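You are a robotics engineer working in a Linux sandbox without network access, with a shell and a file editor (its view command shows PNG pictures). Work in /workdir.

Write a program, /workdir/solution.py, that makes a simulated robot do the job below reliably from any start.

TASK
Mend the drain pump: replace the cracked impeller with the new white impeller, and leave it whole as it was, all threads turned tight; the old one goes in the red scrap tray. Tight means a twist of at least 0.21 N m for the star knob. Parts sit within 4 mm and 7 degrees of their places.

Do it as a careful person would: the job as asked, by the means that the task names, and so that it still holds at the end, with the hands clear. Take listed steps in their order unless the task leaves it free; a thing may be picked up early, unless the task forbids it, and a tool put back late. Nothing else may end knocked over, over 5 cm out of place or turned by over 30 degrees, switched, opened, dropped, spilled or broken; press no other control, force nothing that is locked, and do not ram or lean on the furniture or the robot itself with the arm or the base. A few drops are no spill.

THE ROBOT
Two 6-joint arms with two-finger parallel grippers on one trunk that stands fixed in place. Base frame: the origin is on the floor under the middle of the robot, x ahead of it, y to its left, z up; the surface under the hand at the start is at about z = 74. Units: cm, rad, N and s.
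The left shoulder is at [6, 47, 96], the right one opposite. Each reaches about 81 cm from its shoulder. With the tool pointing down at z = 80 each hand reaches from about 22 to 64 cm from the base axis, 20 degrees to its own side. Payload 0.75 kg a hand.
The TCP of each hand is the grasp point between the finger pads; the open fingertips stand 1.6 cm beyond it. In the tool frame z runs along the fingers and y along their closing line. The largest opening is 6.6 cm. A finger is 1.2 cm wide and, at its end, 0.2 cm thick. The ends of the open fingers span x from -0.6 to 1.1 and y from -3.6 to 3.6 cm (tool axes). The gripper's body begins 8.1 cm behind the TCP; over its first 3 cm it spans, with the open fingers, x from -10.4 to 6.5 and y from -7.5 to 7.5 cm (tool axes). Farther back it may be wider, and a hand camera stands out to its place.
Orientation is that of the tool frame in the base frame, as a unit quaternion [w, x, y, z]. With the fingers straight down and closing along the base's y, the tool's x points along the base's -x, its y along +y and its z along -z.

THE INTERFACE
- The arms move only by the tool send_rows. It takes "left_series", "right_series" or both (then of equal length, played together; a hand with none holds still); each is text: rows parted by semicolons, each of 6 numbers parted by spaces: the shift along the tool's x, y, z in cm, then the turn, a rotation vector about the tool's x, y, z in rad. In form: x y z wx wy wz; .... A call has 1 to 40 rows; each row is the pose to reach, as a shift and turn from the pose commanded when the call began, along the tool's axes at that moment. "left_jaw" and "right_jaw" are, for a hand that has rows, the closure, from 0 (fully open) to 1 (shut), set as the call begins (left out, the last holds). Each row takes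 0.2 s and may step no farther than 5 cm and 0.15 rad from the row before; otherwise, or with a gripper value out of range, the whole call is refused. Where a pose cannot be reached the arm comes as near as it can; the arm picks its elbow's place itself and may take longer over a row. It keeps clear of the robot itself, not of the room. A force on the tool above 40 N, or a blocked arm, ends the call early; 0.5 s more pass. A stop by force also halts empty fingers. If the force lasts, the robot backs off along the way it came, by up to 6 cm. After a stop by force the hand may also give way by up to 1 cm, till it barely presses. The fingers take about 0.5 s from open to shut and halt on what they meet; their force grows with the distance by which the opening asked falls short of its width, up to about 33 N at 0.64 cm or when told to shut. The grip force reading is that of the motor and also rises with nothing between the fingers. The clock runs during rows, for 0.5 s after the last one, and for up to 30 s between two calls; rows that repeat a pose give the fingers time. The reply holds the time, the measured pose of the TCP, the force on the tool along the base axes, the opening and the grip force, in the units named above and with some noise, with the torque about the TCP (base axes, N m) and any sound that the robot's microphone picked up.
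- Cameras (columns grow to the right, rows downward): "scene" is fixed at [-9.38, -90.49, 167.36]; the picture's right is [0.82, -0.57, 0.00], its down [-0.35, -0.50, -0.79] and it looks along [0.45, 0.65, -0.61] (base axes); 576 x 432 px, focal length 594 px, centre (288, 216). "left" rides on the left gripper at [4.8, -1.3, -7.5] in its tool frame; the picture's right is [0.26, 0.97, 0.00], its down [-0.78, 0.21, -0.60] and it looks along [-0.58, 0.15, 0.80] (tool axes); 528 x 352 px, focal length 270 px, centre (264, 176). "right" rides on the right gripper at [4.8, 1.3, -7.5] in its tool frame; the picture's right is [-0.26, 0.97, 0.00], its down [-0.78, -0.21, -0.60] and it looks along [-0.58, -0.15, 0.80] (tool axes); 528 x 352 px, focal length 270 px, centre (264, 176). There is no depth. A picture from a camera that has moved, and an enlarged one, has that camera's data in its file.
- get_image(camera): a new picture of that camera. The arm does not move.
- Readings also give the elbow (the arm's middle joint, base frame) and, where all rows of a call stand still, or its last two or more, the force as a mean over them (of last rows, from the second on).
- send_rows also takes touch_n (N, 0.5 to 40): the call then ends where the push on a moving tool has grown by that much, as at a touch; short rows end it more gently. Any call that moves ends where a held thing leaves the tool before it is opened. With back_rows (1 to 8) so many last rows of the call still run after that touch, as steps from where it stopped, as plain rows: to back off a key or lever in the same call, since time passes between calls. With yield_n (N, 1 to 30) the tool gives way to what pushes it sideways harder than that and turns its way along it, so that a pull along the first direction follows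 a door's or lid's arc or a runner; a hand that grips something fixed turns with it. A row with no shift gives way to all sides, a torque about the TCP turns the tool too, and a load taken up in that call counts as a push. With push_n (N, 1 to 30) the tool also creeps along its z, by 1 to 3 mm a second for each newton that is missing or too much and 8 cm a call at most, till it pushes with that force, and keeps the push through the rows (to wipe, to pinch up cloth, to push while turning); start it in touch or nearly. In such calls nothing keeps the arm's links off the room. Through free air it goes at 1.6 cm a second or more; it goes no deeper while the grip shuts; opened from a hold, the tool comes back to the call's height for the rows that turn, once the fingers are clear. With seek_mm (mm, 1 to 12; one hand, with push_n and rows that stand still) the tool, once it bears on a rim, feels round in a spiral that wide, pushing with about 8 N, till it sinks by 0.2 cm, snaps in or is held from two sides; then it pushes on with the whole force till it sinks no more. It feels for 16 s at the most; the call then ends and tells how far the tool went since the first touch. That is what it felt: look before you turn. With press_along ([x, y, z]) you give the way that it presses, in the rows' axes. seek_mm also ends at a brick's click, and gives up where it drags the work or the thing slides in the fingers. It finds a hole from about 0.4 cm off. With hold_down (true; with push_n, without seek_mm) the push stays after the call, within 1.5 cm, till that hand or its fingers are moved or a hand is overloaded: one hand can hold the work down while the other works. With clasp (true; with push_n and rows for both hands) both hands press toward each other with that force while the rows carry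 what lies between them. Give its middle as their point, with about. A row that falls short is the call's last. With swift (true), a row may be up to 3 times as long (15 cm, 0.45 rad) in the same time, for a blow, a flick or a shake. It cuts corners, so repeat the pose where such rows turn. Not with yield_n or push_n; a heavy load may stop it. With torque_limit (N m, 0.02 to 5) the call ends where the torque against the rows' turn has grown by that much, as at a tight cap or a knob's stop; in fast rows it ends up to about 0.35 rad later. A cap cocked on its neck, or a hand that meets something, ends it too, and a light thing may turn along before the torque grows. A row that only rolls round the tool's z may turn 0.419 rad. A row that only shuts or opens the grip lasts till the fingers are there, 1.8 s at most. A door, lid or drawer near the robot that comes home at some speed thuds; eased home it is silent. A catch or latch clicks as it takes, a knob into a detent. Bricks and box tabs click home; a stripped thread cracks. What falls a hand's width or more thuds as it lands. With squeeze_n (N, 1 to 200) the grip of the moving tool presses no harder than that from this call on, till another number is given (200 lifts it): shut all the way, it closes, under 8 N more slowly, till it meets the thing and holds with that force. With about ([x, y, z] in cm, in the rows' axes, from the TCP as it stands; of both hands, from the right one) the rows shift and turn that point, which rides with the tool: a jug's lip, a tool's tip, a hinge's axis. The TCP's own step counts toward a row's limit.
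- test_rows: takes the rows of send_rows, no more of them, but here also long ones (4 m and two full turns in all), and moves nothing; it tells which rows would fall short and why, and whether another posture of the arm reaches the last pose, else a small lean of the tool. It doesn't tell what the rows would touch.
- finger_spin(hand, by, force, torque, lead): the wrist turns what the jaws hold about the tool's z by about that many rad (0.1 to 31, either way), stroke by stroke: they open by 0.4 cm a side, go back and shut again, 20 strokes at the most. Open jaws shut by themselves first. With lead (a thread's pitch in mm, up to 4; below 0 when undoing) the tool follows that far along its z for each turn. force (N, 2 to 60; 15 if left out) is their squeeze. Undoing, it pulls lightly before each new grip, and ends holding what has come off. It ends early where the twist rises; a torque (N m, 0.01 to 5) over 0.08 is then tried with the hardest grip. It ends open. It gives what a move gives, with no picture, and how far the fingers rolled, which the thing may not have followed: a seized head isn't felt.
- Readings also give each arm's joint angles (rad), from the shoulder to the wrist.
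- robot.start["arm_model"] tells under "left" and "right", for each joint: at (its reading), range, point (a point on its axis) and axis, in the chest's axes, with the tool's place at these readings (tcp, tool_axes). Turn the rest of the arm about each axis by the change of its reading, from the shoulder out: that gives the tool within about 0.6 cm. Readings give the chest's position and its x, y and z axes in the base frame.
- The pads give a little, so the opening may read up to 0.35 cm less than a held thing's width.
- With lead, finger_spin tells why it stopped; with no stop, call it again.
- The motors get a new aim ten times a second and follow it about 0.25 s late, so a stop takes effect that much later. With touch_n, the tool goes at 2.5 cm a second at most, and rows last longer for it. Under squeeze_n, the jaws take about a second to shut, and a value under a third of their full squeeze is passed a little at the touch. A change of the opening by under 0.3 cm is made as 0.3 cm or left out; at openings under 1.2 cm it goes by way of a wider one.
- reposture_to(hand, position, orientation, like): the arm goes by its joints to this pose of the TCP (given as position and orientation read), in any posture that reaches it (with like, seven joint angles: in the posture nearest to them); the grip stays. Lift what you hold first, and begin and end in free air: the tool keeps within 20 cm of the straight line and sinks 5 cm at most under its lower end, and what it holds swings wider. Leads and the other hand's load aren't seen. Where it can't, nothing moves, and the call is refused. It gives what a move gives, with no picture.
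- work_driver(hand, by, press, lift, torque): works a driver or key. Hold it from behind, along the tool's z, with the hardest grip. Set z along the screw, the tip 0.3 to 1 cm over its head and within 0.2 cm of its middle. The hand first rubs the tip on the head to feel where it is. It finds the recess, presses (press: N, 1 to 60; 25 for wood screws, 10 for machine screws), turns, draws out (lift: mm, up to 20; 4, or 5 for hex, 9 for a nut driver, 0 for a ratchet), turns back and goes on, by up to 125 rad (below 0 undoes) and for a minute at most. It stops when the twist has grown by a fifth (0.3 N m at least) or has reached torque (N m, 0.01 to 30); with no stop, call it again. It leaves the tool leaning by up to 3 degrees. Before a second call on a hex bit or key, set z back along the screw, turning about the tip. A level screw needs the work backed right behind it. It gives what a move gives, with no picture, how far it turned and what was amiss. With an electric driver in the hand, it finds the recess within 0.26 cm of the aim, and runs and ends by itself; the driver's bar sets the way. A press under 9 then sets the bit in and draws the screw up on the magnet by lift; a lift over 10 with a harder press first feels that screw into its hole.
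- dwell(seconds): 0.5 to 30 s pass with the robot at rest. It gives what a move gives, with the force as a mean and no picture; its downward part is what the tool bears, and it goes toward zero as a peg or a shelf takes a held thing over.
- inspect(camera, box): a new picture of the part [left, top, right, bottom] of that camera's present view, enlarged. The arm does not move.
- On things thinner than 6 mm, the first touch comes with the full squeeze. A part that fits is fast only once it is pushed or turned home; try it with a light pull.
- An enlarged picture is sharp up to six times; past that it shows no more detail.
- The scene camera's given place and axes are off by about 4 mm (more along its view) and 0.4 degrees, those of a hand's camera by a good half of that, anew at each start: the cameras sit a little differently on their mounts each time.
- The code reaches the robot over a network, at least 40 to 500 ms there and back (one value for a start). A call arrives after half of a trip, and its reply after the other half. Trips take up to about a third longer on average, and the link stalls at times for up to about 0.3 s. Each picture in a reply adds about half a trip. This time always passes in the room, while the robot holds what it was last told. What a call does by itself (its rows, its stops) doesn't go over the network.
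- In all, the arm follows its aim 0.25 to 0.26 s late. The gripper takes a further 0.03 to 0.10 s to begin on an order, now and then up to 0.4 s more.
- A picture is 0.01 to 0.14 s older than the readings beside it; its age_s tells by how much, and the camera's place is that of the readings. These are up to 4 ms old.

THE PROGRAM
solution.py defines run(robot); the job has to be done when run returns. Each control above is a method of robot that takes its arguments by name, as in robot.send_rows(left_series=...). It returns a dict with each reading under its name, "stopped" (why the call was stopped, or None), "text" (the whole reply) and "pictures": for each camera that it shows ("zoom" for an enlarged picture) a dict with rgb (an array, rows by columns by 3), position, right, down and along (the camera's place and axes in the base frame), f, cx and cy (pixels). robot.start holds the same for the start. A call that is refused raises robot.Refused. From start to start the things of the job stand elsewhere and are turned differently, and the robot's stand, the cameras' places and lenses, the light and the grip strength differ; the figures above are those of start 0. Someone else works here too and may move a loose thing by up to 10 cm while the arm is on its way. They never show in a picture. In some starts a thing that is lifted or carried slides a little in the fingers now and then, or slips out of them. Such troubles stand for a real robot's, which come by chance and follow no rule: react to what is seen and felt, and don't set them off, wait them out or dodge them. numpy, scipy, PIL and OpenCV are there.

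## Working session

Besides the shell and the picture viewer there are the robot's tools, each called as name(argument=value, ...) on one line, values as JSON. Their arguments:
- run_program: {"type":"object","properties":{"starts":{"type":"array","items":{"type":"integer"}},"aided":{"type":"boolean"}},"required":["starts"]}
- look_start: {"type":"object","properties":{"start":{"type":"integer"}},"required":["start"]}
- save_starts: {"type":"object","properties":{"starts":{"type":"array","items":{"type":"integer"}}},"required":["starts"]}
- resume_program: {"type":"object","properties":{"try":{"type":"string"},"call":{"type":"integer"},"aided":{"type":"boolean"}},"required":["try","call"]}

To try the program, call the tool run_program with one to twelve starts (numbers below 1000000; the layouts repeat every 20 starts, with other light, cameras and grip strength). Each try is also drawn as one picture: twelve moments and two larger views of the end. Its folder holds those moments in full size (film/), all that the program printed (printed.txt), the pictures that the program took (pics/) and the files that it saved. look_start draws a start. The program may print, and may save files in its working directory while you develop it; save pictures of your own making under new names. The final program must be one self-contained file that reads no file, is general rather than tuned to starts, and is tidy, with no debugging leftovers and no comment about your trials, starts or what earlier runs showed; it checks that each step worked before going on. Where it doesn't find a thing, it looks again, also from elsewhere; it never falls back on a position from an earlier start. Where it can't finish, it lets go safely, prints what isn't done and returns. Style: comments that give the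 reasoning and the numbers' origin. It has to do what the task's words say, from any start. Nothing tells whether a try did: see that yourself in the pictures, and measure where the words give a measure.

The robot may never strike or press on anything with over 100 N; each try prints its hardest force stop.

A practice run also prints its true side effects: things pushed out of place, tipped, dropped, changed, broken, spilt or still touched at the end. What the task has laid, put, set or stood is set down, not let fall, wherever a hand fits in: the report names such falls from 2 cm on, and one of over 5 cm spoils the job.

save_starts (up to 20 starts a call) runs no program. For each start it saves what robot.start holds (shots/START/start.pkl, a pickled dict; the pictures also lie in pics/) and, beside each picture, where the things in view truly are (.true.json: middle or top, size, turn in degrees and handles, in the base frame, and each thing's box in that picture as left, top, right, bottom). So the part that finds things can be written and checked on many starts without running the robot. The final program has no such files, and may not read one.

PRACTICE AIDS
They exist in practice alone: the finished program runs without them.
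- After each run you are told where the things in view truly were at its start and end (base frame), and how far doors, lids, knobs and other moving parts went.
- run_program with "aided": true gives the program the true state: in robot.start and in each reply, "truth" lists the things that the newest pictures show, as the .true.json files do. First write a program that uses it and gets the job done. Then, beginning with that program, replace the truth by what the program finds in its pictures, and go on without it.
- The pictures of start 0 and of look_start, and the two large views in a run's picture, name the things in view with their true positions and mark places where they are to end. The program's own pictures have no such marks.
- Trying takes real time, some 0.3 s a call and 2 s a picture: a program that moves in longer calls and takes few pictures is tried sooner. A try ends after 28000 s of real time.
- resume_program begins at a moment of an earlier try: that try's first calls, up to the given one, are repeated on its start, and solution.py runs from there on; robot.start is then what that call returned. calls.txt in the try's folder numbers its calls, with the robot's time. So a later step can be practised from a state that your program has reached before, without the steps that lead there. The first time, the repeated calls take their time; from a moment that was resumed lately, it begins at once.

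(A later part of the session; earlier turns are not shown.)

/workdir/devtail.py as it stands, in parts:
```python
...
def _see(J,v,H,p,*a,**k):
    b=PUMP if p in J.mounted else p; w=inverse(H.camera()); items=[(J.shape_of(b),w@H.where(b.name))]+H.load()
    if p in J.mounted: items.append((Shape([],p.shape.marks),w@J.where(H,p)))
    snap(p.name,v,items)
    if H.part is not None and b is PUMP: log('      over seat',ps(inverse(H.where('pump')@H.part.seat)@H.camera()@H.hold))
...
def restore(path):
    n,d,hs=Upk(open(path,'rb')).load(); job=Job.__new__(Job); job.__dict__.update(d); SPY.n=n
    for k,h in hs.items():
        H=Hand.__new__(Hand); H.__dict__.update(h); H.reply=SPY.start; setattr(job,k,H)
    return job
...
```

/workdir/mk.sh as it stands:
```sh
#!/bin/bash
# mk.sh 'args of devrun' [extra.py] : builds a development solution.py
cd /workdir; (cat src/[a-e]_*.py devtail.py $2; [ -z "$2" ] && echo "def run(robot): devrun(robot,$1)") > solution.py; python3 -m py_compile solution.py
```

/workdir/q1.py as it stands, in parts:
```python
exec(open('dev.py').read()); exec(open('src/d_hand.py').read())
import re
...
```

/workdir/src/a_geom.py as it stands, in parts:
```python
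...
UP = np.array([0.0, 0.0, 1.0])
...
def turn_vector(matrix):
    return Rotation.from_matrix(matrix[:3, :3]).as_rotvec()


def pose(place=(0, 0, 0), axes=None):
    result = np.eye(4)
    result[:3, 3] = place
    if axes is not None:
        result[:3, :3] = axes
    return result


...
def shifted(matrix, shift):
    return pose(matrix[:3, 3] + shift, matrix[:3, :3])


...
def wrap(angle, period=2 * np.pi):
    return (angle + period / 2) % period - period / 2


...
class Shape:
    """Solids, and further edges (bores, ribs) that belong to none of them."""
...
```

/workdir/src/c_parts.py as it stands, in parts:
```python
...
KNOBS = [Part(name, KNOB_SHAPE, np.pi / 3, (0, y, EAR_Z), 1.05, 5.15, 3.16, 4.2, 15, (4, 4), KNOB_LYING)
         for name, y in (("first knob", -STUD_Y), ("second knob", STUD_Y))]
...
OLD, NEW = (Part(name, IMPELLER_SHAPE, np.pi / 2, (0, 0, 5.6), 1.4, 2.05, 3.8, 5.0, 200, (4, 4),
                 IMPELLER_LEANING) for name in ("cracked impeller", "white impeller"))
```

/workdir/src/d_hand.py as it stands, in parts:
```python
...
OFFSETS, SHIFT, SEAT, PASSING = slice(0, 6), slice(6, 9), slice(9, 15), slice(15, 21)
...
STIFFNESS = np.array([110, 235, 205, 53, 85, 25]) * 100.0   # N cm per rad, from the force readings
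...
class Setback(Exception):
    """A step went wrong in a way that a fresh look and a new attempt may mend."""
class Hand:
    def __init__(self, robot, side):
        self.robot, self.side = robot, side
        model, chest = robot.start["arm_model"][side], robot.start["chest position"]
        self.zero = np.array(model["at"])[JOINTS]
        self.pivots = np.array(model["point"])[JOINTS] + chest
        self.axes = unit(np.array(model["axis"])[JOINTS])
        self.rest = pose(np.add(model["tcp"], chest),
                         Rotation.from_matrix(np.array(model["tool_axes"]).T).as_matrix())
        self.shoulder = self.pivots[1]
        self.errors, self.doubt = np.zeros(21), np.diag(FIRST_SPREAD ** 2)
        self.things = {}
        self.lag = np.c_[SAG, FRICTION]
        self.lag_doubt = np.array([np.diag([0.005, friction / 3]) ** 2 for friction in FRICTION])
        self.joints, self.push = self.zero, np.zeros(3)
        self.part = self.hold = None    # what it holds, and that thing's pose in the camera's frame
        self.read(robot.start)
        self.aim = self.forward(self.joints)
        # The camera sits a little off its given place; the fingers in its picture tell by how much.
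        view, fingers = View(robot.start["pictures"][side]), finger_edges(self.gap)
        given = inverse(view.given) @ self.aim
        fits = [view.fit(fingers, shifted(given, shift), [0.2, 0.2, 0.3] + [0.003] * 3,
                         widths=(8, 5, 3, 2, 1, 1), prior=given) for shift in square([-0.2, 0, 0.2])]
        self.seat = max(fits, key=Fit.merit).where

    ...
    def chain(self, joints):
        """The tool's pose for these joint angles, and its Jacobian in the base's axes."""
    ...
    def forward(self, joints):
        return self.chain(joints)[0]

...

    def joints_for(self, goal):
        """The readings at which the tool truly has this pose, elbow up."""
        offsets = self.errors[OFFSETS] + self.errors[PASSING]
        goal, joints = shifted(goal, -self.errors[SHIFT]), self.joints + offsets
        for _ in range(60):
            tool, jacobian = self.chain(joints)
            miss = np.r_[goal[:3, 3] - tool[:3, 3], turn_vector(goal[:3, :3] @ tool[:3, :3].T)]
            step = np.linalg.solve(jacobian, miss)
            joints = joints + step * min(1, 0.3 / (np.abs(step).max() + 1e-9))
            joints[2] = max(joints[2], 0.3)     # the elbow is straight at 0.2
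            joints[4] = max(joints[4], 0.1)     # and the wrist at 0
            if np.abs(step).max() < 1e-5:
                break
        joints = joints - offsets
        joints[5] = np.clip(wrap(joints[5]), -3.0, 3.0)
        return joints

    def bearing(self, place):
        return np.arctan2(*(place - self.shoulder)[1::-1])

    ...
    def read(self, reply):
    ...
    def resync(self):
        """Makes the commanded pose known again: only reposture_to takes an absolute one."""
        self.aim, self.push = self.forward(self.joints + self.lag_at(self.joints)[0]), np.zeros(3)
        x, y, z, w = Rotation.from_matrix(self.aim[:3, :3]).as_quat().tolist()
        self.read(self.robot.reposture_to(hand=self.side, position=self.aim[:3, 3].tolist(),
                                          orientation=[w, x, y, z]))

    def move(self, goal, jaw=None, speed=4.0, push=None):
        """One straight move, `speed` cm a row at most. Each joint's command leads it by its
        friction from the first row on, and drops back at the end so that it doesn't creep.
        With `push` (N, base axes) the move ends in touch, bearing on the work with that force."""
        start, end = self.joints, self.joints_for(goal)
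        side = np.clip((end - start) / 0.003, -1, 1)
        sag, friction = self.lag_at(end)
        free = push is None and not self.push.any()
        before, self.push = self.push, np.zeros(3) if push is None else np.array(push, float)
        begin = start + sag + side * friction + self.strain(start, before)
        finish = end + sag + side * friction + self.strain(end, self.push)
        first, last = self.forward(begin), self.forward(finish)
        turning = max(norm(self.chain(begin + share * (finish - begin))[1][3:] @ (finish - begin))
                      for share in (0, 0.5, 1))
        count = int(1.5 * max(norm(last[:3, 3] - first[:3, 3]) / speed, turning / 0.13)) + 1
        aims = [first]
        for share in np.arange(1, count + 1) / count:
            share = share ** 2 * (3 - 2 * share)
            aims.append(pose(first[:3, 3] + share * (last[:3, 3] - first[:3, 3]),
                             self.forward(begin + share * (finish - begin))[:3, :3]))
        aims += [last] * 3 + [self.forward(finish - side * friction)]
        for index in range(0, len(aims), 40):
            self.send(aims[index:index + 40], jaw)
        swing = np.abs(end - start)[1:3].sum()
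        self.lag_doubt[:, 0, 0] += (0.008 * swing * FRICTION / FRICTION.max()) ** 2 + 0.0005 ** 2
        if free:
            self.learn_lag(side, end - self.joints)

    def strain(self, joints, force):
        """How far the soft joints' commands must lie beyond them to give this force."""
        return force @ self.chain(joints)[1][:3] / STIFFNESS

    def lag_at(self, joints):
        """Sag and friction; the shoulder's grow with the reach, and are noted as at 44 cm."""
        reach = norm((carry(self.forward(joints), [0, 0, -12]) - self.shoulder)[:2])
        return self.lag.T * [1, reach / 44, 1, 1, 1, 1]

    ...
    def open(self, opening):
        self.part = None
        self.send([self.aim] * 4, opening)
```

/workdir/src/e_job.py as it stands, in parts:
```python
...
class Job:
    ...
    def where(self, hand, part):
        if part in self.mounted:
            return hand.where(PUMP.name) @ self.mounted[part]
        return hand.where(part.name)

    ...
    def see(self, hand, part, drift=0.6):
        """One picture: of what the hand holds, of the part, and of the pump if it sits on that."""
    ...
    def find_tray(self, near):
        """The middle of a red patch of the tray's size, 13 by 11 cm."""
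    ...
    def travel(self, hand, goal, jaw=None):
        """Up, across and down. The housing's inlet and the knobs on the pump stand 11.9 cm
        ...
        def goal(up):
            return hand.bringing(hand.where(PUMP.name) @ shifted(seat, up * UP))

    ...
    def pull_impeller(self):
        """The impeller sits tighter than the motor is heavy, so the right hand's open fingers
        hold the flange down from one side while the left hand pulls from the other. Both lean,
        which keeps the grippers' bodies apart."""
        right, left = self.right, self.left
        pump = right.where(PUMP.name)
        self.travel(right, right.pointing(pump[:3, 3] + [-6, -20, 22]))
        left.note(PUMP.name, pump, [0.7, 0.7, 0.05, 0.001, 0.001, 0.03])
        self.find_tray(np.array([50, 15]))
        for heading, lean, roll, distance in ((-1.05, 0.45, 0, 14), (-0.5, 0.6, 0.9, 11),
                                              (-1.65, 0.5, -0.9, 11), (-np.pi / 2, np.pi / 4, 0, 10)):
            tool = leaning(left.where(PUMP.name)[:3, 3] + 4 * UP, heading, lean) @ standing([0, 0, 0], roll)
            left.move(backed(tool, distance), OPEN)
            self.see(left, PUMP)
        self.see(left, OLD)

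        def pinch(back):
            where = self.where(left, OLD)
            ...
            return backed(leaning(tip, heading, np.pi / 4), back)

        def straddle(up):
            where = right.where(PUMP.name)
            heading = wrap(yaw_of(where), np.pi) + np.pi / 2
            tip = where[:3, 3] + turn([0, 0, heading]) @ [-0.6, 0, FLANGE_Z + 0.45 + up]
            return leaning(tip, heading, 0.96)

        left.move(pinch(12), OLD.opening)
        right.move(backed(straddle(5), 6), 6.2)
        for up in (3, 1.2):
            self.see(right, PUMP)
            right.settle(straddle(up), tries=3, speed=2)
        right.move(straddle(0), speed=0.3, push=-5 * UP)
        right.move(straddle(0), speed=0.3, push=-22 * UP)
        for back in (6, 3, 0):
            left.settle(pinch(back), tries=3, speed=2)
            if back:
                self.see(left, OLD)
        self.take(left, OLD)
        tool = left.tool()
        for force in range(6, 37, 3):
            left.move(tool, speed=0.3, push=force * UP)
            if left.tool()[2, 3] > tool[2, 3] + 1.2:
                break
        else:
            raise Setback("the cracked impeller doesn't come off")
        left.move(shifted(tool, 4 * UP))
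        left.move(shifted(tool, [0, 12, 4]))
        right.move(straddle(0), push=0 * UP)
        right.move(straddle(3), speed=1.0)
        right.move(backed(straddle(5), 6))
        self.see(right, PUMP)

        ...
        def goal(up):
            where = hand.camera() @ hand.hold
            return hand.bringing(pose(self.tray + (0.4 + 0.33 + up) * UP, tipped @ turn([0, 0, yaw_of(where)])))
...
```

```bash
cd /workdir && cut -c1-220 runs/022_start6/log.txt | head -120
```

```text
=== STEP 0 finding the pump cpu 0
   #5 spot pump [ 48. -10.  74.] [(0.82, 601), (0.74, 603), (0.51, 571), (0.49, 557), (0.47, 596), (0.53, 603), (0.38, 561), (0.47, 597)] [49.24 -6.75 74.65] y-2.7 t4.8
   #7 spot pump [49.24 -6.75 74.  ] [(0.82, 818), (0.71, 819), (0.35, 743), (0.48, 686), (0.39, 778), (0.4, 638), (0.46, 780), (0.36, 792)] [49.   -7.01 74.31] y-2.5 t4.7
   #7 r obs pump True 0.82/815 [47.84 -9.22 74.  ] y-1.8 t0.0
   #9 r obs pump True 0.85/645 [47.77 -9.03 74.  ] y0.6 t0.0
   #11 r obs pump True 0.78/650 [47.96 -9.1  74.  ] y0.1 t0.0
   #13 r obs pump True 0.82/694 [48.02 -9.13 74.  ] y-0.1 t0.0
   #15 r obs pump True 0.82/713 [48.06 -9.11 74.  ] y-0.1 t0.0
      truth motor [49.0, -9.0, 77.5] y-90.0 t0 | housing [47.6, -9.0, 82.6] y-90.0 t0 | impeller [46.1, -36.7, 75.7] y-78.0 t26 | knob [49.0, -3.3, 82.5] y-90.0 t0 | knob [49.0, -14.7, 82.5] y-90.0 t0
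CKPT 1 15
=== STEP 1 bringing the pump within easy reach cpu 5
   #19 bare pump [ 33. -15.  74.]
   #21 r obs pump True 0.77/707 [48.11 -9.13 74.  ] y-0.2 t0.0
   #24 settled [ 0.6  -0.28 -1.81] mm
   #25 r obs pump True 0.82/749 [48.11 -9.13 74.  ] y-0.2 t0.0
   #27 settled [-0.14 -0.49  0.07] mm
   #28 r shut t 63.6 [48.07 -9.21 85.12] gap 2.57 F [-4.2 -3.7 -0.5] M [0.06, 0.21, 0.05] q6 -0.808
   #29 r push [0. 0. 6.] goal [48.07 -9.21 85.12] t 65.5 [48.05 -9.17 85.18] gap 2.57 F [ 3.5  2.8 -0.3] M [-0.18, 0.21, 0.02] q6 -0.808
   #30 r push [0. 0. 6.] goal [ 32.96 -15.07  85.12] t 73.4 [ 33.91 -14.97  85.36] gap 2.57 F [ 5.9  3.3 -0.7] M [-0.15, 0.28, 0.06] q6 -0.674
   #31 r push [0. 0. 6.] goal [ 32.96 -15.07  85.12] t 75.5 [ 33.79 -15.06  85.26] gap 2.57 F [ 6.2  3.3 -0.4] M [-0.11, 0.06, 0.02] q6 -0.670
   #32 r push [0. 0. 6.] goal [ 32.96 -15.07  85.12] t 77.7 [ 33.8  -15.05  85.34] gap 2.57 F [5.5 3.5 0.1] M [-0.16, 0.21, -0.08] q6 -0.672
   #36 r obs pump True 0.77/699 [ 33.85 -14.97  74.01] y-0.9 t0.0
   #38 r obs pump True 0.84/619 [ 33.84 -14.99  74.01] y-0.9 t0.0
   #40 r obs pump True 0.78/631 [ 33.83 -14.99  74.01] y-1.0 t0.0
   #42 r obs pump True 0.85/721 [ 33.81 -14.98  74.01] y-1.0 t0.0
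   #44 r obs pump True 0.83/671 [ 33.84 -14.97  74.01] y-1.2 t0.0
      truth motor [34.8, -14.9, 77.5] y-91.0 t0 | housing [33.3, -14.9, 82.6] y-91.0 t0 | impeller [46.1, -36.7, 75.7] y-78.0 t26 | knob [34.8, -9.2, 82.5] y-91.0 t0 | knob [34.7, -20.6, 82.5] y-91.0 t0
CKPT 2 44
=== STEP 2 unscrewing the first knob cpu 6
   #46 bare first knob [ 25.34 -27.97  74.01]
   #48 r obs pump True 0.84/304 [ 33.85 -14.98  74.01] y-1.3 t0.0
      mounted first knob True 0.84/97 [-0.01 -0.01 -0.12] y37.7 t0.4
   #51 settled [ 0.51  0.2  -0.21] mm
   #52 r obs pump True 0.74/380 [ 33.85 -14.98  74.01] y-1.3 t0.0
      mounted first knob True 0.79/127 [ 0.   -0.03 -0.08] y37.7 t0.1
   #54 settled [-0.19  0.29 -0.76] mm
   #55 r shut t 133.1 [ 33.7  -20.66  84.95] gap 3.07 F [-0.9  0.4 -0.4] M [0.01, -0.06, 0.02] q6 1.710
   #56 r roll -4.19 False t 136.0 [ 33.65 -20.6   85.  ] gap 3.07 F [-1.3  0.   1.1] M [-0.08, 0.1, -0.06] q6 -2.463
   #59 r obs pump True 0.82/434 [ 33.82 -14.98  74.01] y-1.0 t0.0
      mounted first knob True 0.84/177 [-0.01 -0.02 -0.04] y37.0 t0.4
   #60 settled [0.67 0.58 0.71] mm
   #61 r shut t 147.8 [ 33.79 -20.65  85.14] gap 3.14 F [1.  1.  0.6] M [-0.11, 0.08, -0.01] q6 1.719
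   #62 r roll -4.19 False t 150.7 [ 33.65 -20.62  85.14] gap 3.14 F [-2.3 -1.2  3.7] M [0.03, 0.09, -0.07] q6 -2.445
   #65 r obs pump True 0.84/456 [ 33.85 -14.96  74.01] y-1.0 t0.0
      mounted first knob True 0.83/177 [-0.01 -0.01  0.08] y35.6 t0.5
   #67 settled [ 0.64 -0.03 -0.62] mm
   #68 r shut t 164.6 [ 33.77 -20.71  85.2 ] gap 3.14 F [1.6 1.3 0. ] M [-0.14, 0.13, 0.0] q6 1.742
   #69 r roll -4.19 False t 167.5 [ 33.61 -20.67  85.2 ] gap 3.14 F [-2.5 -2.3  2.5] M [0.09, -0.04, -0.08] q6 -2.431
   #72 r obs pump True 0.84/447 [ 33.83 -14.97  74.01] y-1.0 t0.0
      mounted first knob True 0.84/179 [-0.02 -0.02  0.08] y35.0 t0.8
   #73 settled [0.76 0.48 0.32] mm
   #74 r shut t 179.5 [ 33.78 -20.71  85.22] gap 3.14 F [-0.1  0.3  2.3] M [-0.15, 0.15, 0.05] q6 1.751
   #75 r roll -4.19 False t 182.4 [ 33.58 -20.63  85.25] gap 3.14 F [-0.9 -0.6  2. ] M [0.13, 0.07, -0.09] q6 -2.417
   #78 r obs pump True 0.84/445 [ 33.81 -14.97  74.01] y-0.8 t0.0
      mounted first knob True 0.85/178 [-0.02 -0.02  0.14] y34.0 t0.8
   #79 settled [0.5  0.28 0.18] mm
   #80 r shut t 194.2 [ 33.76 -20.72  85.26] gap 3.14 F [ 0.3 -0.2 -0.1] M [0.1, -0.1, 0.0] q6 1.768
   #81 r roll -4.19 False t 197.3 [ 33.62 -20.64  85.34] gap 3.14 F [-1.2 -0.1  1.5] M [0.1, 0.01, -0.03] q6 -2.416
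   #84 r obs pump True 0.85/443 [ 33.81 -14.94  74.01] y-0.8 t0.0
      mounted first knob True 0.84/178 [-0.02 -0.01  0.21] y33.8 t0.9
   #85 settled [ 0.2  -0.22  0.18] mm
   #86 r shut t 208.9 [ 33.75 -20.74  85.34] gap 3.14 F [ 0.8  0.6 -0.5] M [0.09, -0.1, 0.03] q6 1.772
   #87 r roll -4.19 False t 211.8 [ 33.65 -20.62  85.38] gap 3.14 F [0.  0.7 2.4] M [0.1, -0.02, -0.07] q6 -2.402
   #90 r obs pump True 0.84/445 [ 33.82 -14.99  74.01] y-0.9 t0.0
      mounted first knob True 0.81/177 [-0.02 -0.02  0.29] y33.1 t0.7
   #91 settled [-0.6  -0.55  0.14] mm
   #92 r shut t 223.3 [ 33.77 -20.71  85.46] gap 3.14 F [0.1 0.1 0.1] M [0.08, -0.09, 0.01] q6 1.780
   #93 r roll -4.19 False t 226.3 [ 33.58 -20.63  85.46] gap 3.14 F [-0.2  0.   2.9] M [0.02, 0.04, -0.06] q6 -2.391
   #96 r obs pump True 0.84/447 [ 33.88 -14.92  74.01] y-0.9 t0.0
      mounted first knob True 0.85/178 [-0.02  0.    0.37] y32.2 t0.9
   #98 settled [-0.02  0.48  0.57] mm
   #99 r shut t 239.8 [ 33.69 -20.69  85.54] gap 3.14 F [-0.6  0.3  1.3] M [-0.1, 0.02, 0.0] q6 1.799
   #100 r roll -4.19 False t 242.7 [ 33.7  -20.68  85.61] gap 3.14 F [-0.2  0.7  1.6] M [-0.03, 0.12, -0.1] q6 -2.370
   #103 r obs pump True 0.84/432 [ 33.87 -14.97  74.01] y-1.0 t0.0
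      mounted first knob True 0.84/177 [-0.03 -0.03  0.4 ] y31.4 t0.7
   #104 settled [-0.66 -0.1   0.05] mm
   #105 r shut t 254.3 [ 33.72 -20.74  85.51] gap 3.14 F [-0.2 -0.1  0.7] M [-0.09, 0.11, 0.01] q6 1.819
   #106 r roll -4.19 False t 257.4 [ 33.59 -20.62  85.59] gap 3.14 F [-2.1 -0.4  0. ] M [0.12, 0.05, -0.03] q6 -2.368
   #109 r obs pump True 0.86/438 [ 33.84 -14.99  74.01] y-1.1 t0.0
      mounted first knob True 0.85/173 [-0.03 -0.02  0.48] y31.1 t0.7
   #110 settled [-0.69 -0.45 -0.39] mm
   #111 r shut t 269.0 [ 33.72 -20.75  85.55] gap 3.14 F [1.4 1.5 1.3] M [-0.08, 0.1, 0.01] q6 1.822
   #112 r roll -4.19 False t 271.9 [ 33.68 -20.67  85.68] gap 3.14 F [-0.3 -0.6  0. ] M [-0.01, -0.01, -0.07] q6 -2.356
   #115 r obs pump True 0.85/433 [ 33.82 -14.96  74.01] y-0.9 t0.0
      mounted first knob True 0.84/177 [-0.01  0.    0.49] y32.6 t0.7
   #116 settled [-0.08 -0.92  0.71] mm
   #117 r shut t 283.6 [ 33.77 -20.76  85.67] gap 3.14 F [ 0.5  0.6 -0.4] M [-0.04, 0.05, -0.03] q6 1.798
   #118 r roll -4.19 False t 286.5 [ 33.61 -20.66  85.67] gap 3.14 F [-0.4 -1.   1.3] M [-0.07, 0.03, -0.02] q6 -2.384
   #119 r shut t 288.4 [ 33.61 -20.66  85.67] gap 3.1 F [0.5 0.7 0.1] M [-0.04, 0.08, -0.06] q6 -2.391
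   #120 hold first knob 0.85/143 [-0.04  0.02 -5.19] y89.6 t0.8
   #122 hold first knob 0.82/143 [-0.04  0.01 -5.19] y89.6 t0.8
   #122 r obs pump True 0.75/713 [ 33.83 -14.96  74.01] y-1.1 t0.0
      over seat [-0.09 -0.01  1.45] y-87.5 t0.8
   #126 hold first knob 0.85/143 [-0.05  0.01 -5.19] y89.7 t0.7
   #127 r push [-0. -0. -2.] goal [ 25.22 -27.98  79.09] t 303.0 [ 25.12 -27.99  79.13] gap 3.1 F [-2.7 -1.7  7.8] M [-0.13, 0.03, -0.08] q6 -2.356
   #131 r obs first knob True 0.79/128 [ 25.22 -28.01  73.98] y-88.7 t0.2
      truth motor [34.8, -15.0, 77.5] y-91.0 t0 | housing [33.3, -14.9, 82.6] y-91.0 t0 | impeller [46.1, -36.7, 75.7] y-78.0 t26 | knob [34.8, -9.3, 82.5] y-91.0 t0 | knob [26.3, -28.0, 76.5] y24.0 t0
CKPT 3 131
=== STEP 3 unscrewing the second knob cpu 9
   #134 bare second knob [25.3  -1.93 74.01]
   #136 r obs pump True 0.79/549 [ 33.8  -14.94  74.01] y-1.1 t0.0
      mounted second knob True 0.78/109 [-0.  0. -0.] y38.9 t0.2
   #139 settled [ 0.12 -1.1  -1.54] mm
   #140 r obs pump True 0.83/575 [ 33.8  -14.94  74.01] y-1.2 t0.0
      mounted second knob True 0.74/146 [ 0.    0.   -0.03] y37.1 t0.4
   #143 settled [ 0.34  0.08 -0.09] mm
   #144 r shut t 344.9 [33.87 -9.25 85.07] gap 3.07 F [0.6 1.2 0.8] M [0.0, 0.18, -0.04] q6 1.904
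   #145 r roll -4.19 False t 347.9 [33.83 -9.27 85.12] gap 3.07 F [-1.1 -1.5 -0.4] M [0.28, 0.1, -0.1] q6 -2.265
   #148 r obs pump True 0.83/574 [ 33.81 -14.93  74.01] y-1.0 t0.0
      mounted second knob True 0.83/175 [-0.    0.    0.07] y36.6 t0.2
   #152 settled [ 0.58 -0.99  0.86] mm
   #153 r shut t 364.8 [33.89 -9.18 85.32] gap 3.14 F [-1.6 -1.6 -0.9] M [0.14, -0.04, -0.01] q6 1.915
   #154 r roll -4.19 False t 367.7 [33.88 -9.19 85.35] gap 3.14 F [-2.4 -1.2  0.4] M [-0.13, 0.08, -0.07] q6 -2.260
   #157 r obs pump True 0.85/564 [ 33.79 -14.92  74.01] y-0.9 t0.0
      mounted second knob True 0.82/174 [-0.01 -0.    0.12] y36.0 t0.1
   #158 settled [-0.75 -0.04 -0.03] mm
   #159 r shut t 378.9 [33.82 -9.17 85.23] gap 3.14 F [ 0.8 -0.1 -0.1] M [0.02, -0.09, 0.07] q6 1.915
   #160 r roll -4.19 False t 381.8 [33.92 -9.25 85.23] gap 3.14 F [-0.7 -0.9 -0.3] M [0.05, -0.07, -0.03] q6 -2.255
   #163 r obs pump True 0.82/563 [ 33.81 -14.91  74.01] y-1.1 t0.0
      mounted second knob True 0.81/177 [-0.01 -0.    0.19] y35.5 t0.1
```

```bash
cd /workdir && ls runs | tail -3 && awk '/#20[0-9] r shut/{p=1} p' runs/022_start6/log.txt | cut -c1-200 | head -90; grep -c . runs/022_start6/log.txt; grep '!!' runs/022_start6/log.txt | head
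```

```text
020_start14
021_start6
022_start6
   #205 r shut t 485.4 [33.89 -9.27 85.73] gap 3.14 F [-1.3 -0.7  0.4] M [0.09, -0.02, -0.02] q6 1.983
   #206 r roll -4.19 False t 488.4 [33.83 -9.18 85.73] gap 3.14 F [-0.5 -0.9  0.2] M [0.03, -0.01, -0.05] q6 -2.194
   #209 r obs pump True 0.83/547 [ 33.8  -14.91  74.01] y-0.9 t0.0
      mounted second knob True 0.84/176 [-0.02  0.03  0.58] y32.1 t0.1
   #210 settled [-0.49 -0.01  0.68] mm
   #211 r shut t 499.1 [33.89 -9.19 85.76] gap 3.14 F [-1.4 -1.4  0.2] M [0.09, -0.05, 0.0] q6 1.990
   #212 r roll -4.19 False t 502.0 [33.81 -9.19 85.76] gap 3.14 F [-0.5  1.   0.6] M [-0.1, 0.11, 0.0] q6 -2.182
   #213 r shut t 503.9 [33.83 -9.2  85.76] gap 3.1 F [-0.8 -1.7  0.2] M [-0.08, -0.03, -0.01] q6 -2.197
   #214 hold second knob 0.83/147 [-0.01 -0.03 -5.2 ] y90.4 t1.3
   #216 hold second knob 0.82/148 [-0.01 -0.03 -5.2 ] y90.5 t1.3
   #216 r obs pump True 0.71/593 [ 33.76 -14.94  74.01] y-1.0 t0.0
      over seat [-0.12  0.    1.27] y-87.5 t0.9
   #220 hold second knob 0.82/149 [-0.03 -0.04 -5.2 ] y90.7 t1.3
   #221 r push [-0. -0. -2.] goal [25.38 -1.95 79.1 ] t 518.5 [25.43 -2.24 79.16] gap 3.1 F [-2.2 -4.7 -0.9] M [0.1, -0.01, 0.05] q6 -1.979
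   #225 r obs second knob True 0.78/130 [25.28 -2.36 73.97] y-88.4 t0.1
      truth motor [34.7, -15.0, 77.5] y-91.0 t0 | housing [33.3, -14.9, 82.6] y-91.0 t0 | impeller [46.1, -36.7, 75.7] y-78.0 t26 | knob [26.2, -2.4, 76.5] y24.0 t0 | knob [26.3, -28.0, 76.5] y24.0 t0
CKPT 4 225
=== STEP 4 lifting off the housing cpu 11
   #228 bare housing [ 27.75 -42.95  74.01]
   #230 r obs pump True 0.78/748 [ 33.75 -14.95  74.01] y-1.0 t0.0
      mounted housing True 0.77/529 [-0.02 -0.01  0.04] y0.0 t0.1
   #233 settled [-0.87  0.36 -0.6 ] mm
   #234 r obs pump True 0.83/832 [ 33.75 -14.95  74.01] y-1.0 t0.0
      mounted housing True 0.82/605 [-0.02 -0.    0.04] y-0.0 t0.0
   #237 settled [0.21 0.59 0.8 ] mm
   #238 r shut t 559.5 [ 33.84 -14.84  85.33] gap 2.71 F [0.5 0.  0.6] M [0.0, 0.09, 0.02] q6 0.906
   #239 hold housing 0.80/575 [-0.12 -0.02 -6.01] y0.2 t0.4
   #241 hold housing 0.86/575 [-0.12 -0.02 -6.01] y0.2 t0.3
   #241 r obs pump True 0.82/176 [ 33.75 -14.95  74.01] y-1.0 t0.0
      over seat [0.18 0.14 3.69] y-0.0 t0.3
   #244 hold housing 0.86/575 [-0.12 -0.02 -6.01] y0.2 t0.3
   #245 r push [-0. -0. -2.] goal [ 27.84 -42.95  79.92] t 574.9 [ 27.72 -42.94  80.06] gap 2.71 F [-3.1 -0.5  8.1] M [0.13, 0.14, 0.02] q6 0.215
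   #249 r obs housing True 0.78/597 [ 27.59 -42.97  74.08] y-0.7 t0.1
      truth motor [34.7, -15.0, 77.5] y-91.0 t0 | housing [27.4, -43.0, 77.3] y-91.0 t0 | impeller [46.1, -36.7, 75.7] y-78.0 t26 | knob [26.2, -2.4, 76.5] y24.0 t0 | knob [26.3, -28.0, 76.5] y24.0 t0
CKPT 5 249
=== STEP 5 lifting off the lint guard cpu 12
   #252 bare lint guard [ 33.74 -30.94  74.  ]
   #254 r obs pump True 0.86/940 [ 33.74 -14.95  74.  ] y-1.1 t0.0
      mounted lint guard True 0.93/481 [-0.03 -0.    0.04] y-0.1 t0.2
   #256 settled [ 0.89  0.34 -0.09] mm
   #257 r obs pump True 0.87/1123 [ 33.74 -14.95  74.  ] y-1.1 t0.0
      mounted lint guard True 0.92/610 [-0.03  0.    0.04] y-0.2 t0.3
   #260 settled [-0.4   0.    0.67] mm
   #261 r shut t 608.8 [ 33.77 -14.93  82.01] gap 5.05 F [0.2 0.5 0.3] M [0.01, 0.03, -0.02] q6 0.909
   #262 hold lint guard 0.94/662 [ 0.02 -0.02 -2.69] y0.2 t0.3
   #264 hold lint guard 0.92/665 [ 0.02 -0.02 -2.7 ] y0.2 t0.2
   #264 r obs pump True 0.81/545 [ 33.74 -14.95  74.  ] y-1.1 t0.0
      over seat [0.25 0.1  3.81] y-0.1 t0.3
   #267 hold lint guard 0.91/663 [ 0.04 -0.02 -2.71] y0.2 t0.1
   #268 r push [-0. -0. -2.] goal [ 33.71 -30.93  76.61] t 623.5 [ 33.53 -30.83  76.64] gap 5.05 F [-3.4 -1.2  3.8] M [0.16, 0.0, 0.05] q6 0.574
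   #272 r obs lint guard True 0.92/548 [ 33.58 -30.75  74.03] y-1.1 t0.3
      truth motor [34.7, -15.0, 77.5] y-91.0 t0 | guard [34.7, -30.8, 75.4] y-91.0 t0 | housing [27.4, -43.0, 77.3] y-91.0 t0 | impeller [46.1, -36.7, 75.7] y-78.0 t26 | knob [26.2, -2.4, 76.5] y24.0 
CKPT 6 272
204
```

```bash
cd /workdir && ./mk.sh "'022_start6',6,11"
```

```text
(no output)
```

resume_program(try="022_start6", call=272, aided=true)

```text
start 6: the program ran to its end; ended at 659 s after 13 calls; force stops 0; side effects: none; picture: runs/023_start6/film.png
truly, at the start (base frame, cm): pump motor middle [49.0, -9.0, 77.5], turned -90.0 degrees; pump housing middle [47.6, -9.0, 82.6], turned -90.0 degrees; white impeller middle [46.1, -36.7, 75.7], turned -78.0 degrees; star knob middle [49.0, -3.3, 82.5], turned -90.0 degrees; star knob middle [49.0, -14.7, 82.5], turned -90.0 degrees; scrap top [53.0, 16.0, 74.4], turned -90.0 degrees; red scrap tray middle [53.0, 16.0, 75.2], turned -90.0 degrees
truly, at the end (base frame, cm): pump motor middle [34.7, -15.0, 77.5], turned -91.0 degrees; lint guard middle [34.7, -30.8, 75.4], turned -91.0 degrees; pump housing middle [27.4, -43.0, 77.3], turned -91.0 degrees; white impeller middle [46.1, -36.7, 75.7], turned -78.0 degrees; star knob middle [26.2, -2.4, 76.5], turned 24.0 degrees; star knob middle [26.3, -28.0, 76.5], turned 24.0 degrees; cracked impeller middle [34.7, -15.0, 80.6], turned -91.0 degrees; red scrap tray middle [53.0, 16.0, 75.2], turned -90.0 degrees; spares board middle [53.0, -34.0, 75.1], turned -90.0 degrees; drain pump leaflet middle [77.3, -11.2, 87.3], turned -91.0 degrees
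```

```bash
cd /workdir && cut -c1-230 runs/023_start6/log.txt | head -150
```

```text
=== STEP 6 pulling the cracked impeller cpu 1
   #276 tray [52.64 14.4  74.  ]
   #278 l obs pump True 0.87/687 [ 33.97 -14.9   74.  ] y-2.4 t0.0
   #280 l obs pump True 0.84/651 [ 33.92 -14.95  74.  ] y-1.4 t0.0
   #282 l obs pump True 0.83/803 [ 33.87 -14.93  74.  ] y-1.0 t0.0
   #284 l obs pump True 0.87/608 [ 33.91 -14.97  74.  ] y-1.2 t0.0
   #285 l obs pump True 0.87/600 [ 33.91 -14.97  74.  ] y-1.2 t0.0
      mounted cracked impeller True 0.92/219 [0.02 0.   0.02] y1.5 t0.5
XXXX Traceback (most recent call last):
  File "solution.py", line 1357, in devrun
    try: step()
         ~~~~^^
  File "solution.py", line 1161, in pull_impeller
    self.see(left, OLD)
    ~~~~~~~~^^^^^^^^^^^
  File "solution.py", line 1307, in g
    post(s,r,*a,**k); return r
    ~~~~^^^^^^^^^^^^
  File "solution.py", line 1324, in _see
    snap(p.name,v,items)
    ~~~~^^^^^^^^^^^^^^^^
  File "solution.py", line 1278, in snap
    if SNAP: cv2.imwrite('d%04d_%s.jpg'%(SPY.n,name.replace(' ','')),overlay(v,items)[...,::-1])
                                                                     ~~~~~~~^^^^^^^^^
  File "solution.py", line 1270, in overlay
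    P,T=v.outline(sh,w,[it for j,it in enumerate(items) if j!=k],spacing=4)
        ~~~~~~~~~^^^^^^^^^^^^^^^^^^^^^^^^^^^^^^^^^^^^^^^^^^^^^^^^^^^^^^^^^^
  File "solution.py", line 244, in outline
    edges = shape.edges(eye)
  File "solution.py", line 163, in edges
    return np.concatenate([solid.edges(eye) for solid in self.solids] + self.marks)
           ~~~~~~~~~~~~~~^^^^^^^^^^^^^^^^^^^^^^^^^^^^^^^^^^^^^^^^^^^^^^^^^^^^^^^^^^
ValueError: need at least one array to concatenate

      truth motor [34.7, -15.0, 77.5] y-91.0 t0 | guard [34.7, -30.8, 75.4] y-91.0 t0 | housing [27.4, -43.0, 77.3] y-91.0 t0 | impeller [46.1, -36.7, 75.7] y-78.0 t26 | knob [26.2, -2.4, 76.5] y24.0 t0 | knob [26.3, -28.0, 76.5] 
```

```bash
cd /workdir && python3 - <<'EOF'
s=open('devtail.py').read()
s=s.replace("items.append((Shape([],p.shape.marks),w@J.where(H,p)))","items.append((Shape([],p.shape.marks),w@J.where(H,p))) if p in KNOBS else None")
open('devtail.py','w').write(s)
s=open('src/e_job.py').read()
s=s.replace("""        self.find_tray(np.array([50, 15]))
""","")
s=s.replace("""        self.see(left, OLD)

        def pinch""","""        self.see(left, OLD)
        self.find_tray(np.array([50, 15]))

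        def pinch""")
s=s.replace("left.move(pinch(12), OLD.opening)","self.travel(left, pinch(12), OLD.opening)")
open('src/e_job.py','w').write(s)
EOF
./mk.sh "'022_start6',6,11"
```

```text
(no output)
```

resume_program(try="022_start6", call=272, aided=true)

```text
start 6: the program ran to its end; ended at 740 s after 47 calls; force stops 0; side effects: dp motor is still touched; dp old is still touched; picture: runs/024_start6/film.png
truly, at the start (base frame, cm): pump motor middle [49.0, -9.0, 77.5], turned -90.0 degrees; pump housing middle [47.6, -9.0, 82.6], turned -90.0 degrees; white impeller middle [46.1, -36.7, 75.7], turned -78.0 degrees; star knob middle [49.0, -3.3, 82.5], turned -90.0 degrees; star knob middle [49.0, -14.7, 82.5], turned -90.0 degrees; scrap top [53.0, 16.0, 74.4], turned -90.0 degrees; red scrap tray middle [53.0, 16.0, 75.2], turned -90.0 degrees
truly, at the end (base frame, cm): pump motor middle [34.8, -15.0, 77.5], turned -91.0 degrees; lint guard middle [34.7, -30.8, 75.4], turned -91.0 degrees; pump housing middle [27.4, -43.0, 77.3], turned -91.0 degrees; white impeller middle [46.1, -36.7, 75.7], turned -78.0 degrees; star knob middle [26.2, -2.4, 76.5], turned 24.0 degrees; star knob middle [26.3, -28.0, 76.5], turned 24.0 degrees; cracked impeller middle [35.7, -16.5, 86.0], turned -88.0 degrees; spares board middle [53.0, -34.0, 75.1], turned -90.0 degrees; red scrap tray middle [53.0, 16.0, 75.2], turned -90.0 degrees; drain pump leaflet middle [77.3, -11.2, 87.3], turned -91.0 degrees
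```

```bash
cd /workdir && cut -c1-230 runs/024_start6/log.txt | head -150
```

```text
=== STEP 6 pulling the cracked impeller cpu 0
   #276 l obs pump True 0.87/693 [ 33.97 -14.88  74.  ] y-2.4 t0.0
   #278 l obs pump True 0.86/644 [ 33.93 -14.93  74.  ] y-1.4 t0.0
   #280 l obs pump True 0.81/807 [ 33.89 -14.9   74.  ] y-1.1 t0.0
   #282 l obs pump True 0.86/604 [ 33.91 -14.91  74.  ] y-1.3 t0.0
   #283 l obs pump True 0.85/601 [ 33.91 -14.91  74.  ] y-1.3 t0.0
      mounted cracked impeller True 0.89/219 [0.02 0.   0.01] y1.4 t0.4
   #286 tray [52.62 15.75 74.  ]
   #289 r obs pump True 0.83/251 [ 33.75 -14.95  74.  ] y-1.0 t0.0
   #292 settled [ 1.4   0.52 -0.02] mm
   #293 r obs pump True 0.78/584 [ 33.74 -14.95  74.  ] y-1.0 t0.0
   #296 settled [ 0.13 -0.15 -1.22] mm
   #297 r push [-0. -0. -5.] goal [ 33.71 -16.63  80.95] t 694.1 [ 33.78 -16.58  80.98] gap 6.2 F [ 1.  -0.1  5.4] M [0.04, 0.24, 0.0] q6 -2.623
   #298 r push [ -0.  -0. -22.] goal [ 33.71 -16.63  80.95] t 698.2 [ 33.75 -16.61  80.92] gap 6.2 F [-1.3  0.6 20.6] M [0.23, 0.05, -0.01] q6 -2.620
   #301 settled [-0.71  0.37 -3.3 ] mm
   #302 l obs pump True 0.84/630 [ 33.91 -14.92  74.  ] y-1.3 t0.0
      mounted cracked impeller True 0.90/267 [0.01 0.01 0.03] y0.2 t0.5
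   #305 settled [ 0.12 -0.71  1.73] mm
   #306 l obs pump True 0.81/705 [ 33.92 -14.93  74.  ] y-1.3 t0.0
      mounted cracked impeller True 0.82/320 [0.01 0.01 0.03] y0.2 t0.2
   #309 settled [ 0.59 -0.29  0.76] mm
   #310 l shut t 720.5 [ 33.87 -14.67  81.91] gap 3.7 F [ 1.3 -2.2  1.1] M [0.12, 0.09, -0.1] q6 -1.176
   #311 hold cracked impeller 0.77/336 [-1.43  0.02 -1.79] y90.2 t44.8
   #312 l push [0. 0. 6.] goal [ 33.87 -14.67  81.91] t 724.5 [ 33.89 -14.67  82.02] gap 3.7 F [-0.8  0.9 -7.7] M [-0.05, 0.06, -0.1] q6 -1.171
   #313 l push [0. 0. 9.] goal [ 33.87 -14.67  81.91] t 727.3 [ 33.86 -14.64  81.89] gap 3.7 F [ -1.1   1.2 -11.4] M [-0.01, -0.02, 0.02] q6 -1.169
   #314 l push [ 0.  0. 12.] goal [ 33.87 -14.67  81.91] t 730.0 [ 33.84 -14.66  81.92] gap 3.7 F [  0.    1.5 -11.7] M [0.12, 0.12, -0.05] q6 -1.173
   !!#315 send_rows {} heard: pop
   #315 l push [ 0.  0. 15.] goal [ 33.87 -14.67  81.91] t 732.7 [ 33.92 -14.72  82.28] gap 3.7 F [-4.6 12.4 -8.1] M [0.2, 0.13, 0.05] q6 -1.166
   #316 l push [ 0.  0. 18.] goal [ 33.87 -14.67  81.91] t 735.1 [ 33.87 -14.85  82.56] gap 3.7 F [-1.1  4.3 -8.6] M [0.34, 0.15, -0.12] q6 -1.178
   #317 l push [ 0.  0. 21.] goal [ 33.87 -14.67  81.91] t 737.3 [ 33.94 -14.89  82.75] gap 3.7 F [-3.1 10.  -9.1] M [0.29, 0.12, -0.05] q6 -1.173
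   #318 l push [ 0.  0. 24.] goal [ 33.87 -14.67  81.91] t 739.2 [ 34.86 -16.24  87.15] gap 3.7 F [-0.1  0.2 -2.3] M [-0.04, -0.05, 0.04] q6 -1.169
XXXX Traceback (most recent call last):
  File "solution.py", line 1357, in devrun
    try: step()
         ~~~~^^
  File "solution.py", line 1194, in pull_impeller
    left.move(shifted(tool, 4 * UP))
    ~~~~~~~~~^^^^^^^^^^^^^^^^^^^^^^^
  File "solution.py", line 1303, in g
    try: r=f(s,*a,**k)
           ~^^^^^^^^^^
  File "solution.py", line 729, in move
    self.send(aims[index:index + 40], jaw)
    ~~~~~~~~~^^^^^^^^^^^^^^^^^^^^^^^^^^^^^
  File "solution.py", line 689, in send
    self.read(self.robot.send_rows(**options))
              ~~~~~~~~~~~~~~~~~~~~^^^^^^^^^^^
  File "solution.py", line 1286, in g
    s.n+=1; r=f(**a)
              ~^^^^^
           ~~~~~~~~~~~~^^
Refused: row 1 steps farther than a row can; nothing moved

      truth motor [34.8, -15.0, 77.5] y-91.0 t0 | guard [34.7, -30.8, 75.4] y-91.0 t0 | housing [27.4, -43.0, 77.3] y-91.0 t0 | impeller [46.1, -36.7, 75.7] y-78.0 t26 | knob [26.2, -2.4, 76.5] y24.0 t0 | knob [26.3, -28.0, 76.5] 
```

```bash
cd /workdir && python3 - <<'EOF'
s=open('src/d_hand.py').read()
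a=s.index('    def joints_for(self'); b=s.index('    def bearing(self')
s=s[:a]+'''    def backward(self, goal):
        """The joint angles for a pose, elbow up."""
        joints = self.joints
        for _ in range(60):
            tool, jacobian = self.chain(joints)
            miss = np.r_[goal[:3, 3] - tool[:3, 3], turn_vector(goal[:3, :3] @ tool[:3, :3].T)]
            step = np.linalg.solve(jacobian, miss)
            joints = joints + step * min(1, 0.3 / (np.abs(step).max() + 1e-9))
            joints[2] = max(joints[2], 0.3)     # the elbow is straight at 0.2
            joints[4] = max(joints[4], 0.1)     # and the wrist at 0
            if np.abs(step).max() < 1e-5:
                break
        return joints

    def joints_for(self, goal):
        """The readings at which the tool truly has this pose."""
        joints = self.backward(shifted(goal, -self.errors[SHIFT])) - self.errors[OFFSETS] - self.errors[PASSING]
        joints[5] = np.clip(wrap(joints[5]), -3.0, 3.0)
        return joints

'''+s[b:]
s=s.replace('''        free = push is None and not self.push.any()
        before, self.push = self.push, np.zeros(3) if push is None else np.array(push, float)
        begin = start + sag + side * friction + self.strain(start, before)
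        finish = end + sag + side * friction + self.strain(end, self.push)
''','''        begin = self.backward(self.aim) if self.bearing_down else start + sag + side * friction
        finish = end + sag + side * friction
        if push is not None:
            finish += push @ self.chain(end)[1][:3] / STIFFNESS
        free, self.bearing_down = push is None and not self.bearing_down, np.any(push)
''')
a=s.index('    def strain(self'); b=s.index('    def lag_at(self')
s=s[:a]+s[b:]
s=s.replace("self.joints, self.push = self.zero, np.zeros(3)","self.joints, self.bearing_down = self.zero, False")
s=s.replace("self.aim, self.push = self.forward(self.joints + self.lag_at(self.joints)[0]), np.zeros(3)","self.aim, self.bearing_down = self.forward(self.joints + self.lag_at(self.joints)[0]), False")
s=s.replace("bearing_down","pushing")
open('src/d_hand.py','w').write(s)
s=open('src/e_job.py').read()
s=s.replace('''            if left.tool()[2, 3] > tool[2, 3] + 1.2:
                break
        else:
            raise Setback("the cracked impeller doesn't come off")
        left.move(shifted(tool, 4 * UP))
''','''            if "pop" in left.reply["text"] or left.tool()[2, 3] > tool[2, 3] + 0.6:
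                break
        left.move(shifted(tool, 4 * UP), speed=0.6)
        if left.tool()[2, 3] < tool[2, 3] + 2.5:
            raise Setback("the cracked impeller doesn't come off")
''')
open('src/e_job.py','w').write(s)
s=open('devtail.py').read()
s=s.replace("H.reply=SPY.start; setattr","H.reply=SPY.start; H.__dict__.setdefault('pushing',False); setattr")
open('devtail.py','w').write(s)
EOF
./mk.sh "'022_start6',6,11"
```

```text
(no output)
```

resume_program(try="022_start6", call=272, aided=true)

```text
start 6: the program ran to its end; ended at 1193 s after 245 calls; force stops 0; side effects: dp knob1 is still touched; picture: runs/025_start6/film.png
truly, at the start (base frame, cm): pump motor middle [49.0, -9.0, 77.5], turned -90.0 degrees; pump housing middle [47.6, -9.0, 82.6], turned -90.0 degrees; white impeller middle [46.1, -36.7, 75.7], turned -78.0 degrees; star knob middle [49.0, -3.3, 82.5], turned -90.0 degrees; star knob middle [49.0, -14.7, 82.5], turned -90.0 degrees; scrap top [53.0, 16.0, 74.4], turned -90.0 degrees; red scrap tray middle [53.0, 16.0, 75.2], turned -90.0 degrees
truly, at the end (base frame, cm): pump motor middle [34.8, -15.3, 77.5], turned -92.0 degrees; pump housing middle [33.4, -15.3, 82.6], turned -92.0 degrees; star knob middle [34.6, -21.0, 82.5], turned 45.0 degrees; cracked impeller middle [53.0, 16.0, 75.4], turned -90.0 degrees; scrap top [53.0, 16.0, 74.4], turned -90.0 degrees; spares board middle [53.0, -34.0, 75.1], turned -90.0 degrees; red scrap tray middle [53.0, 16.0, 75.2], turned -90.0 degrees; drain pump leaflet middle [77.3, -11.2, 87.3], turned -91.0 degrees
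```

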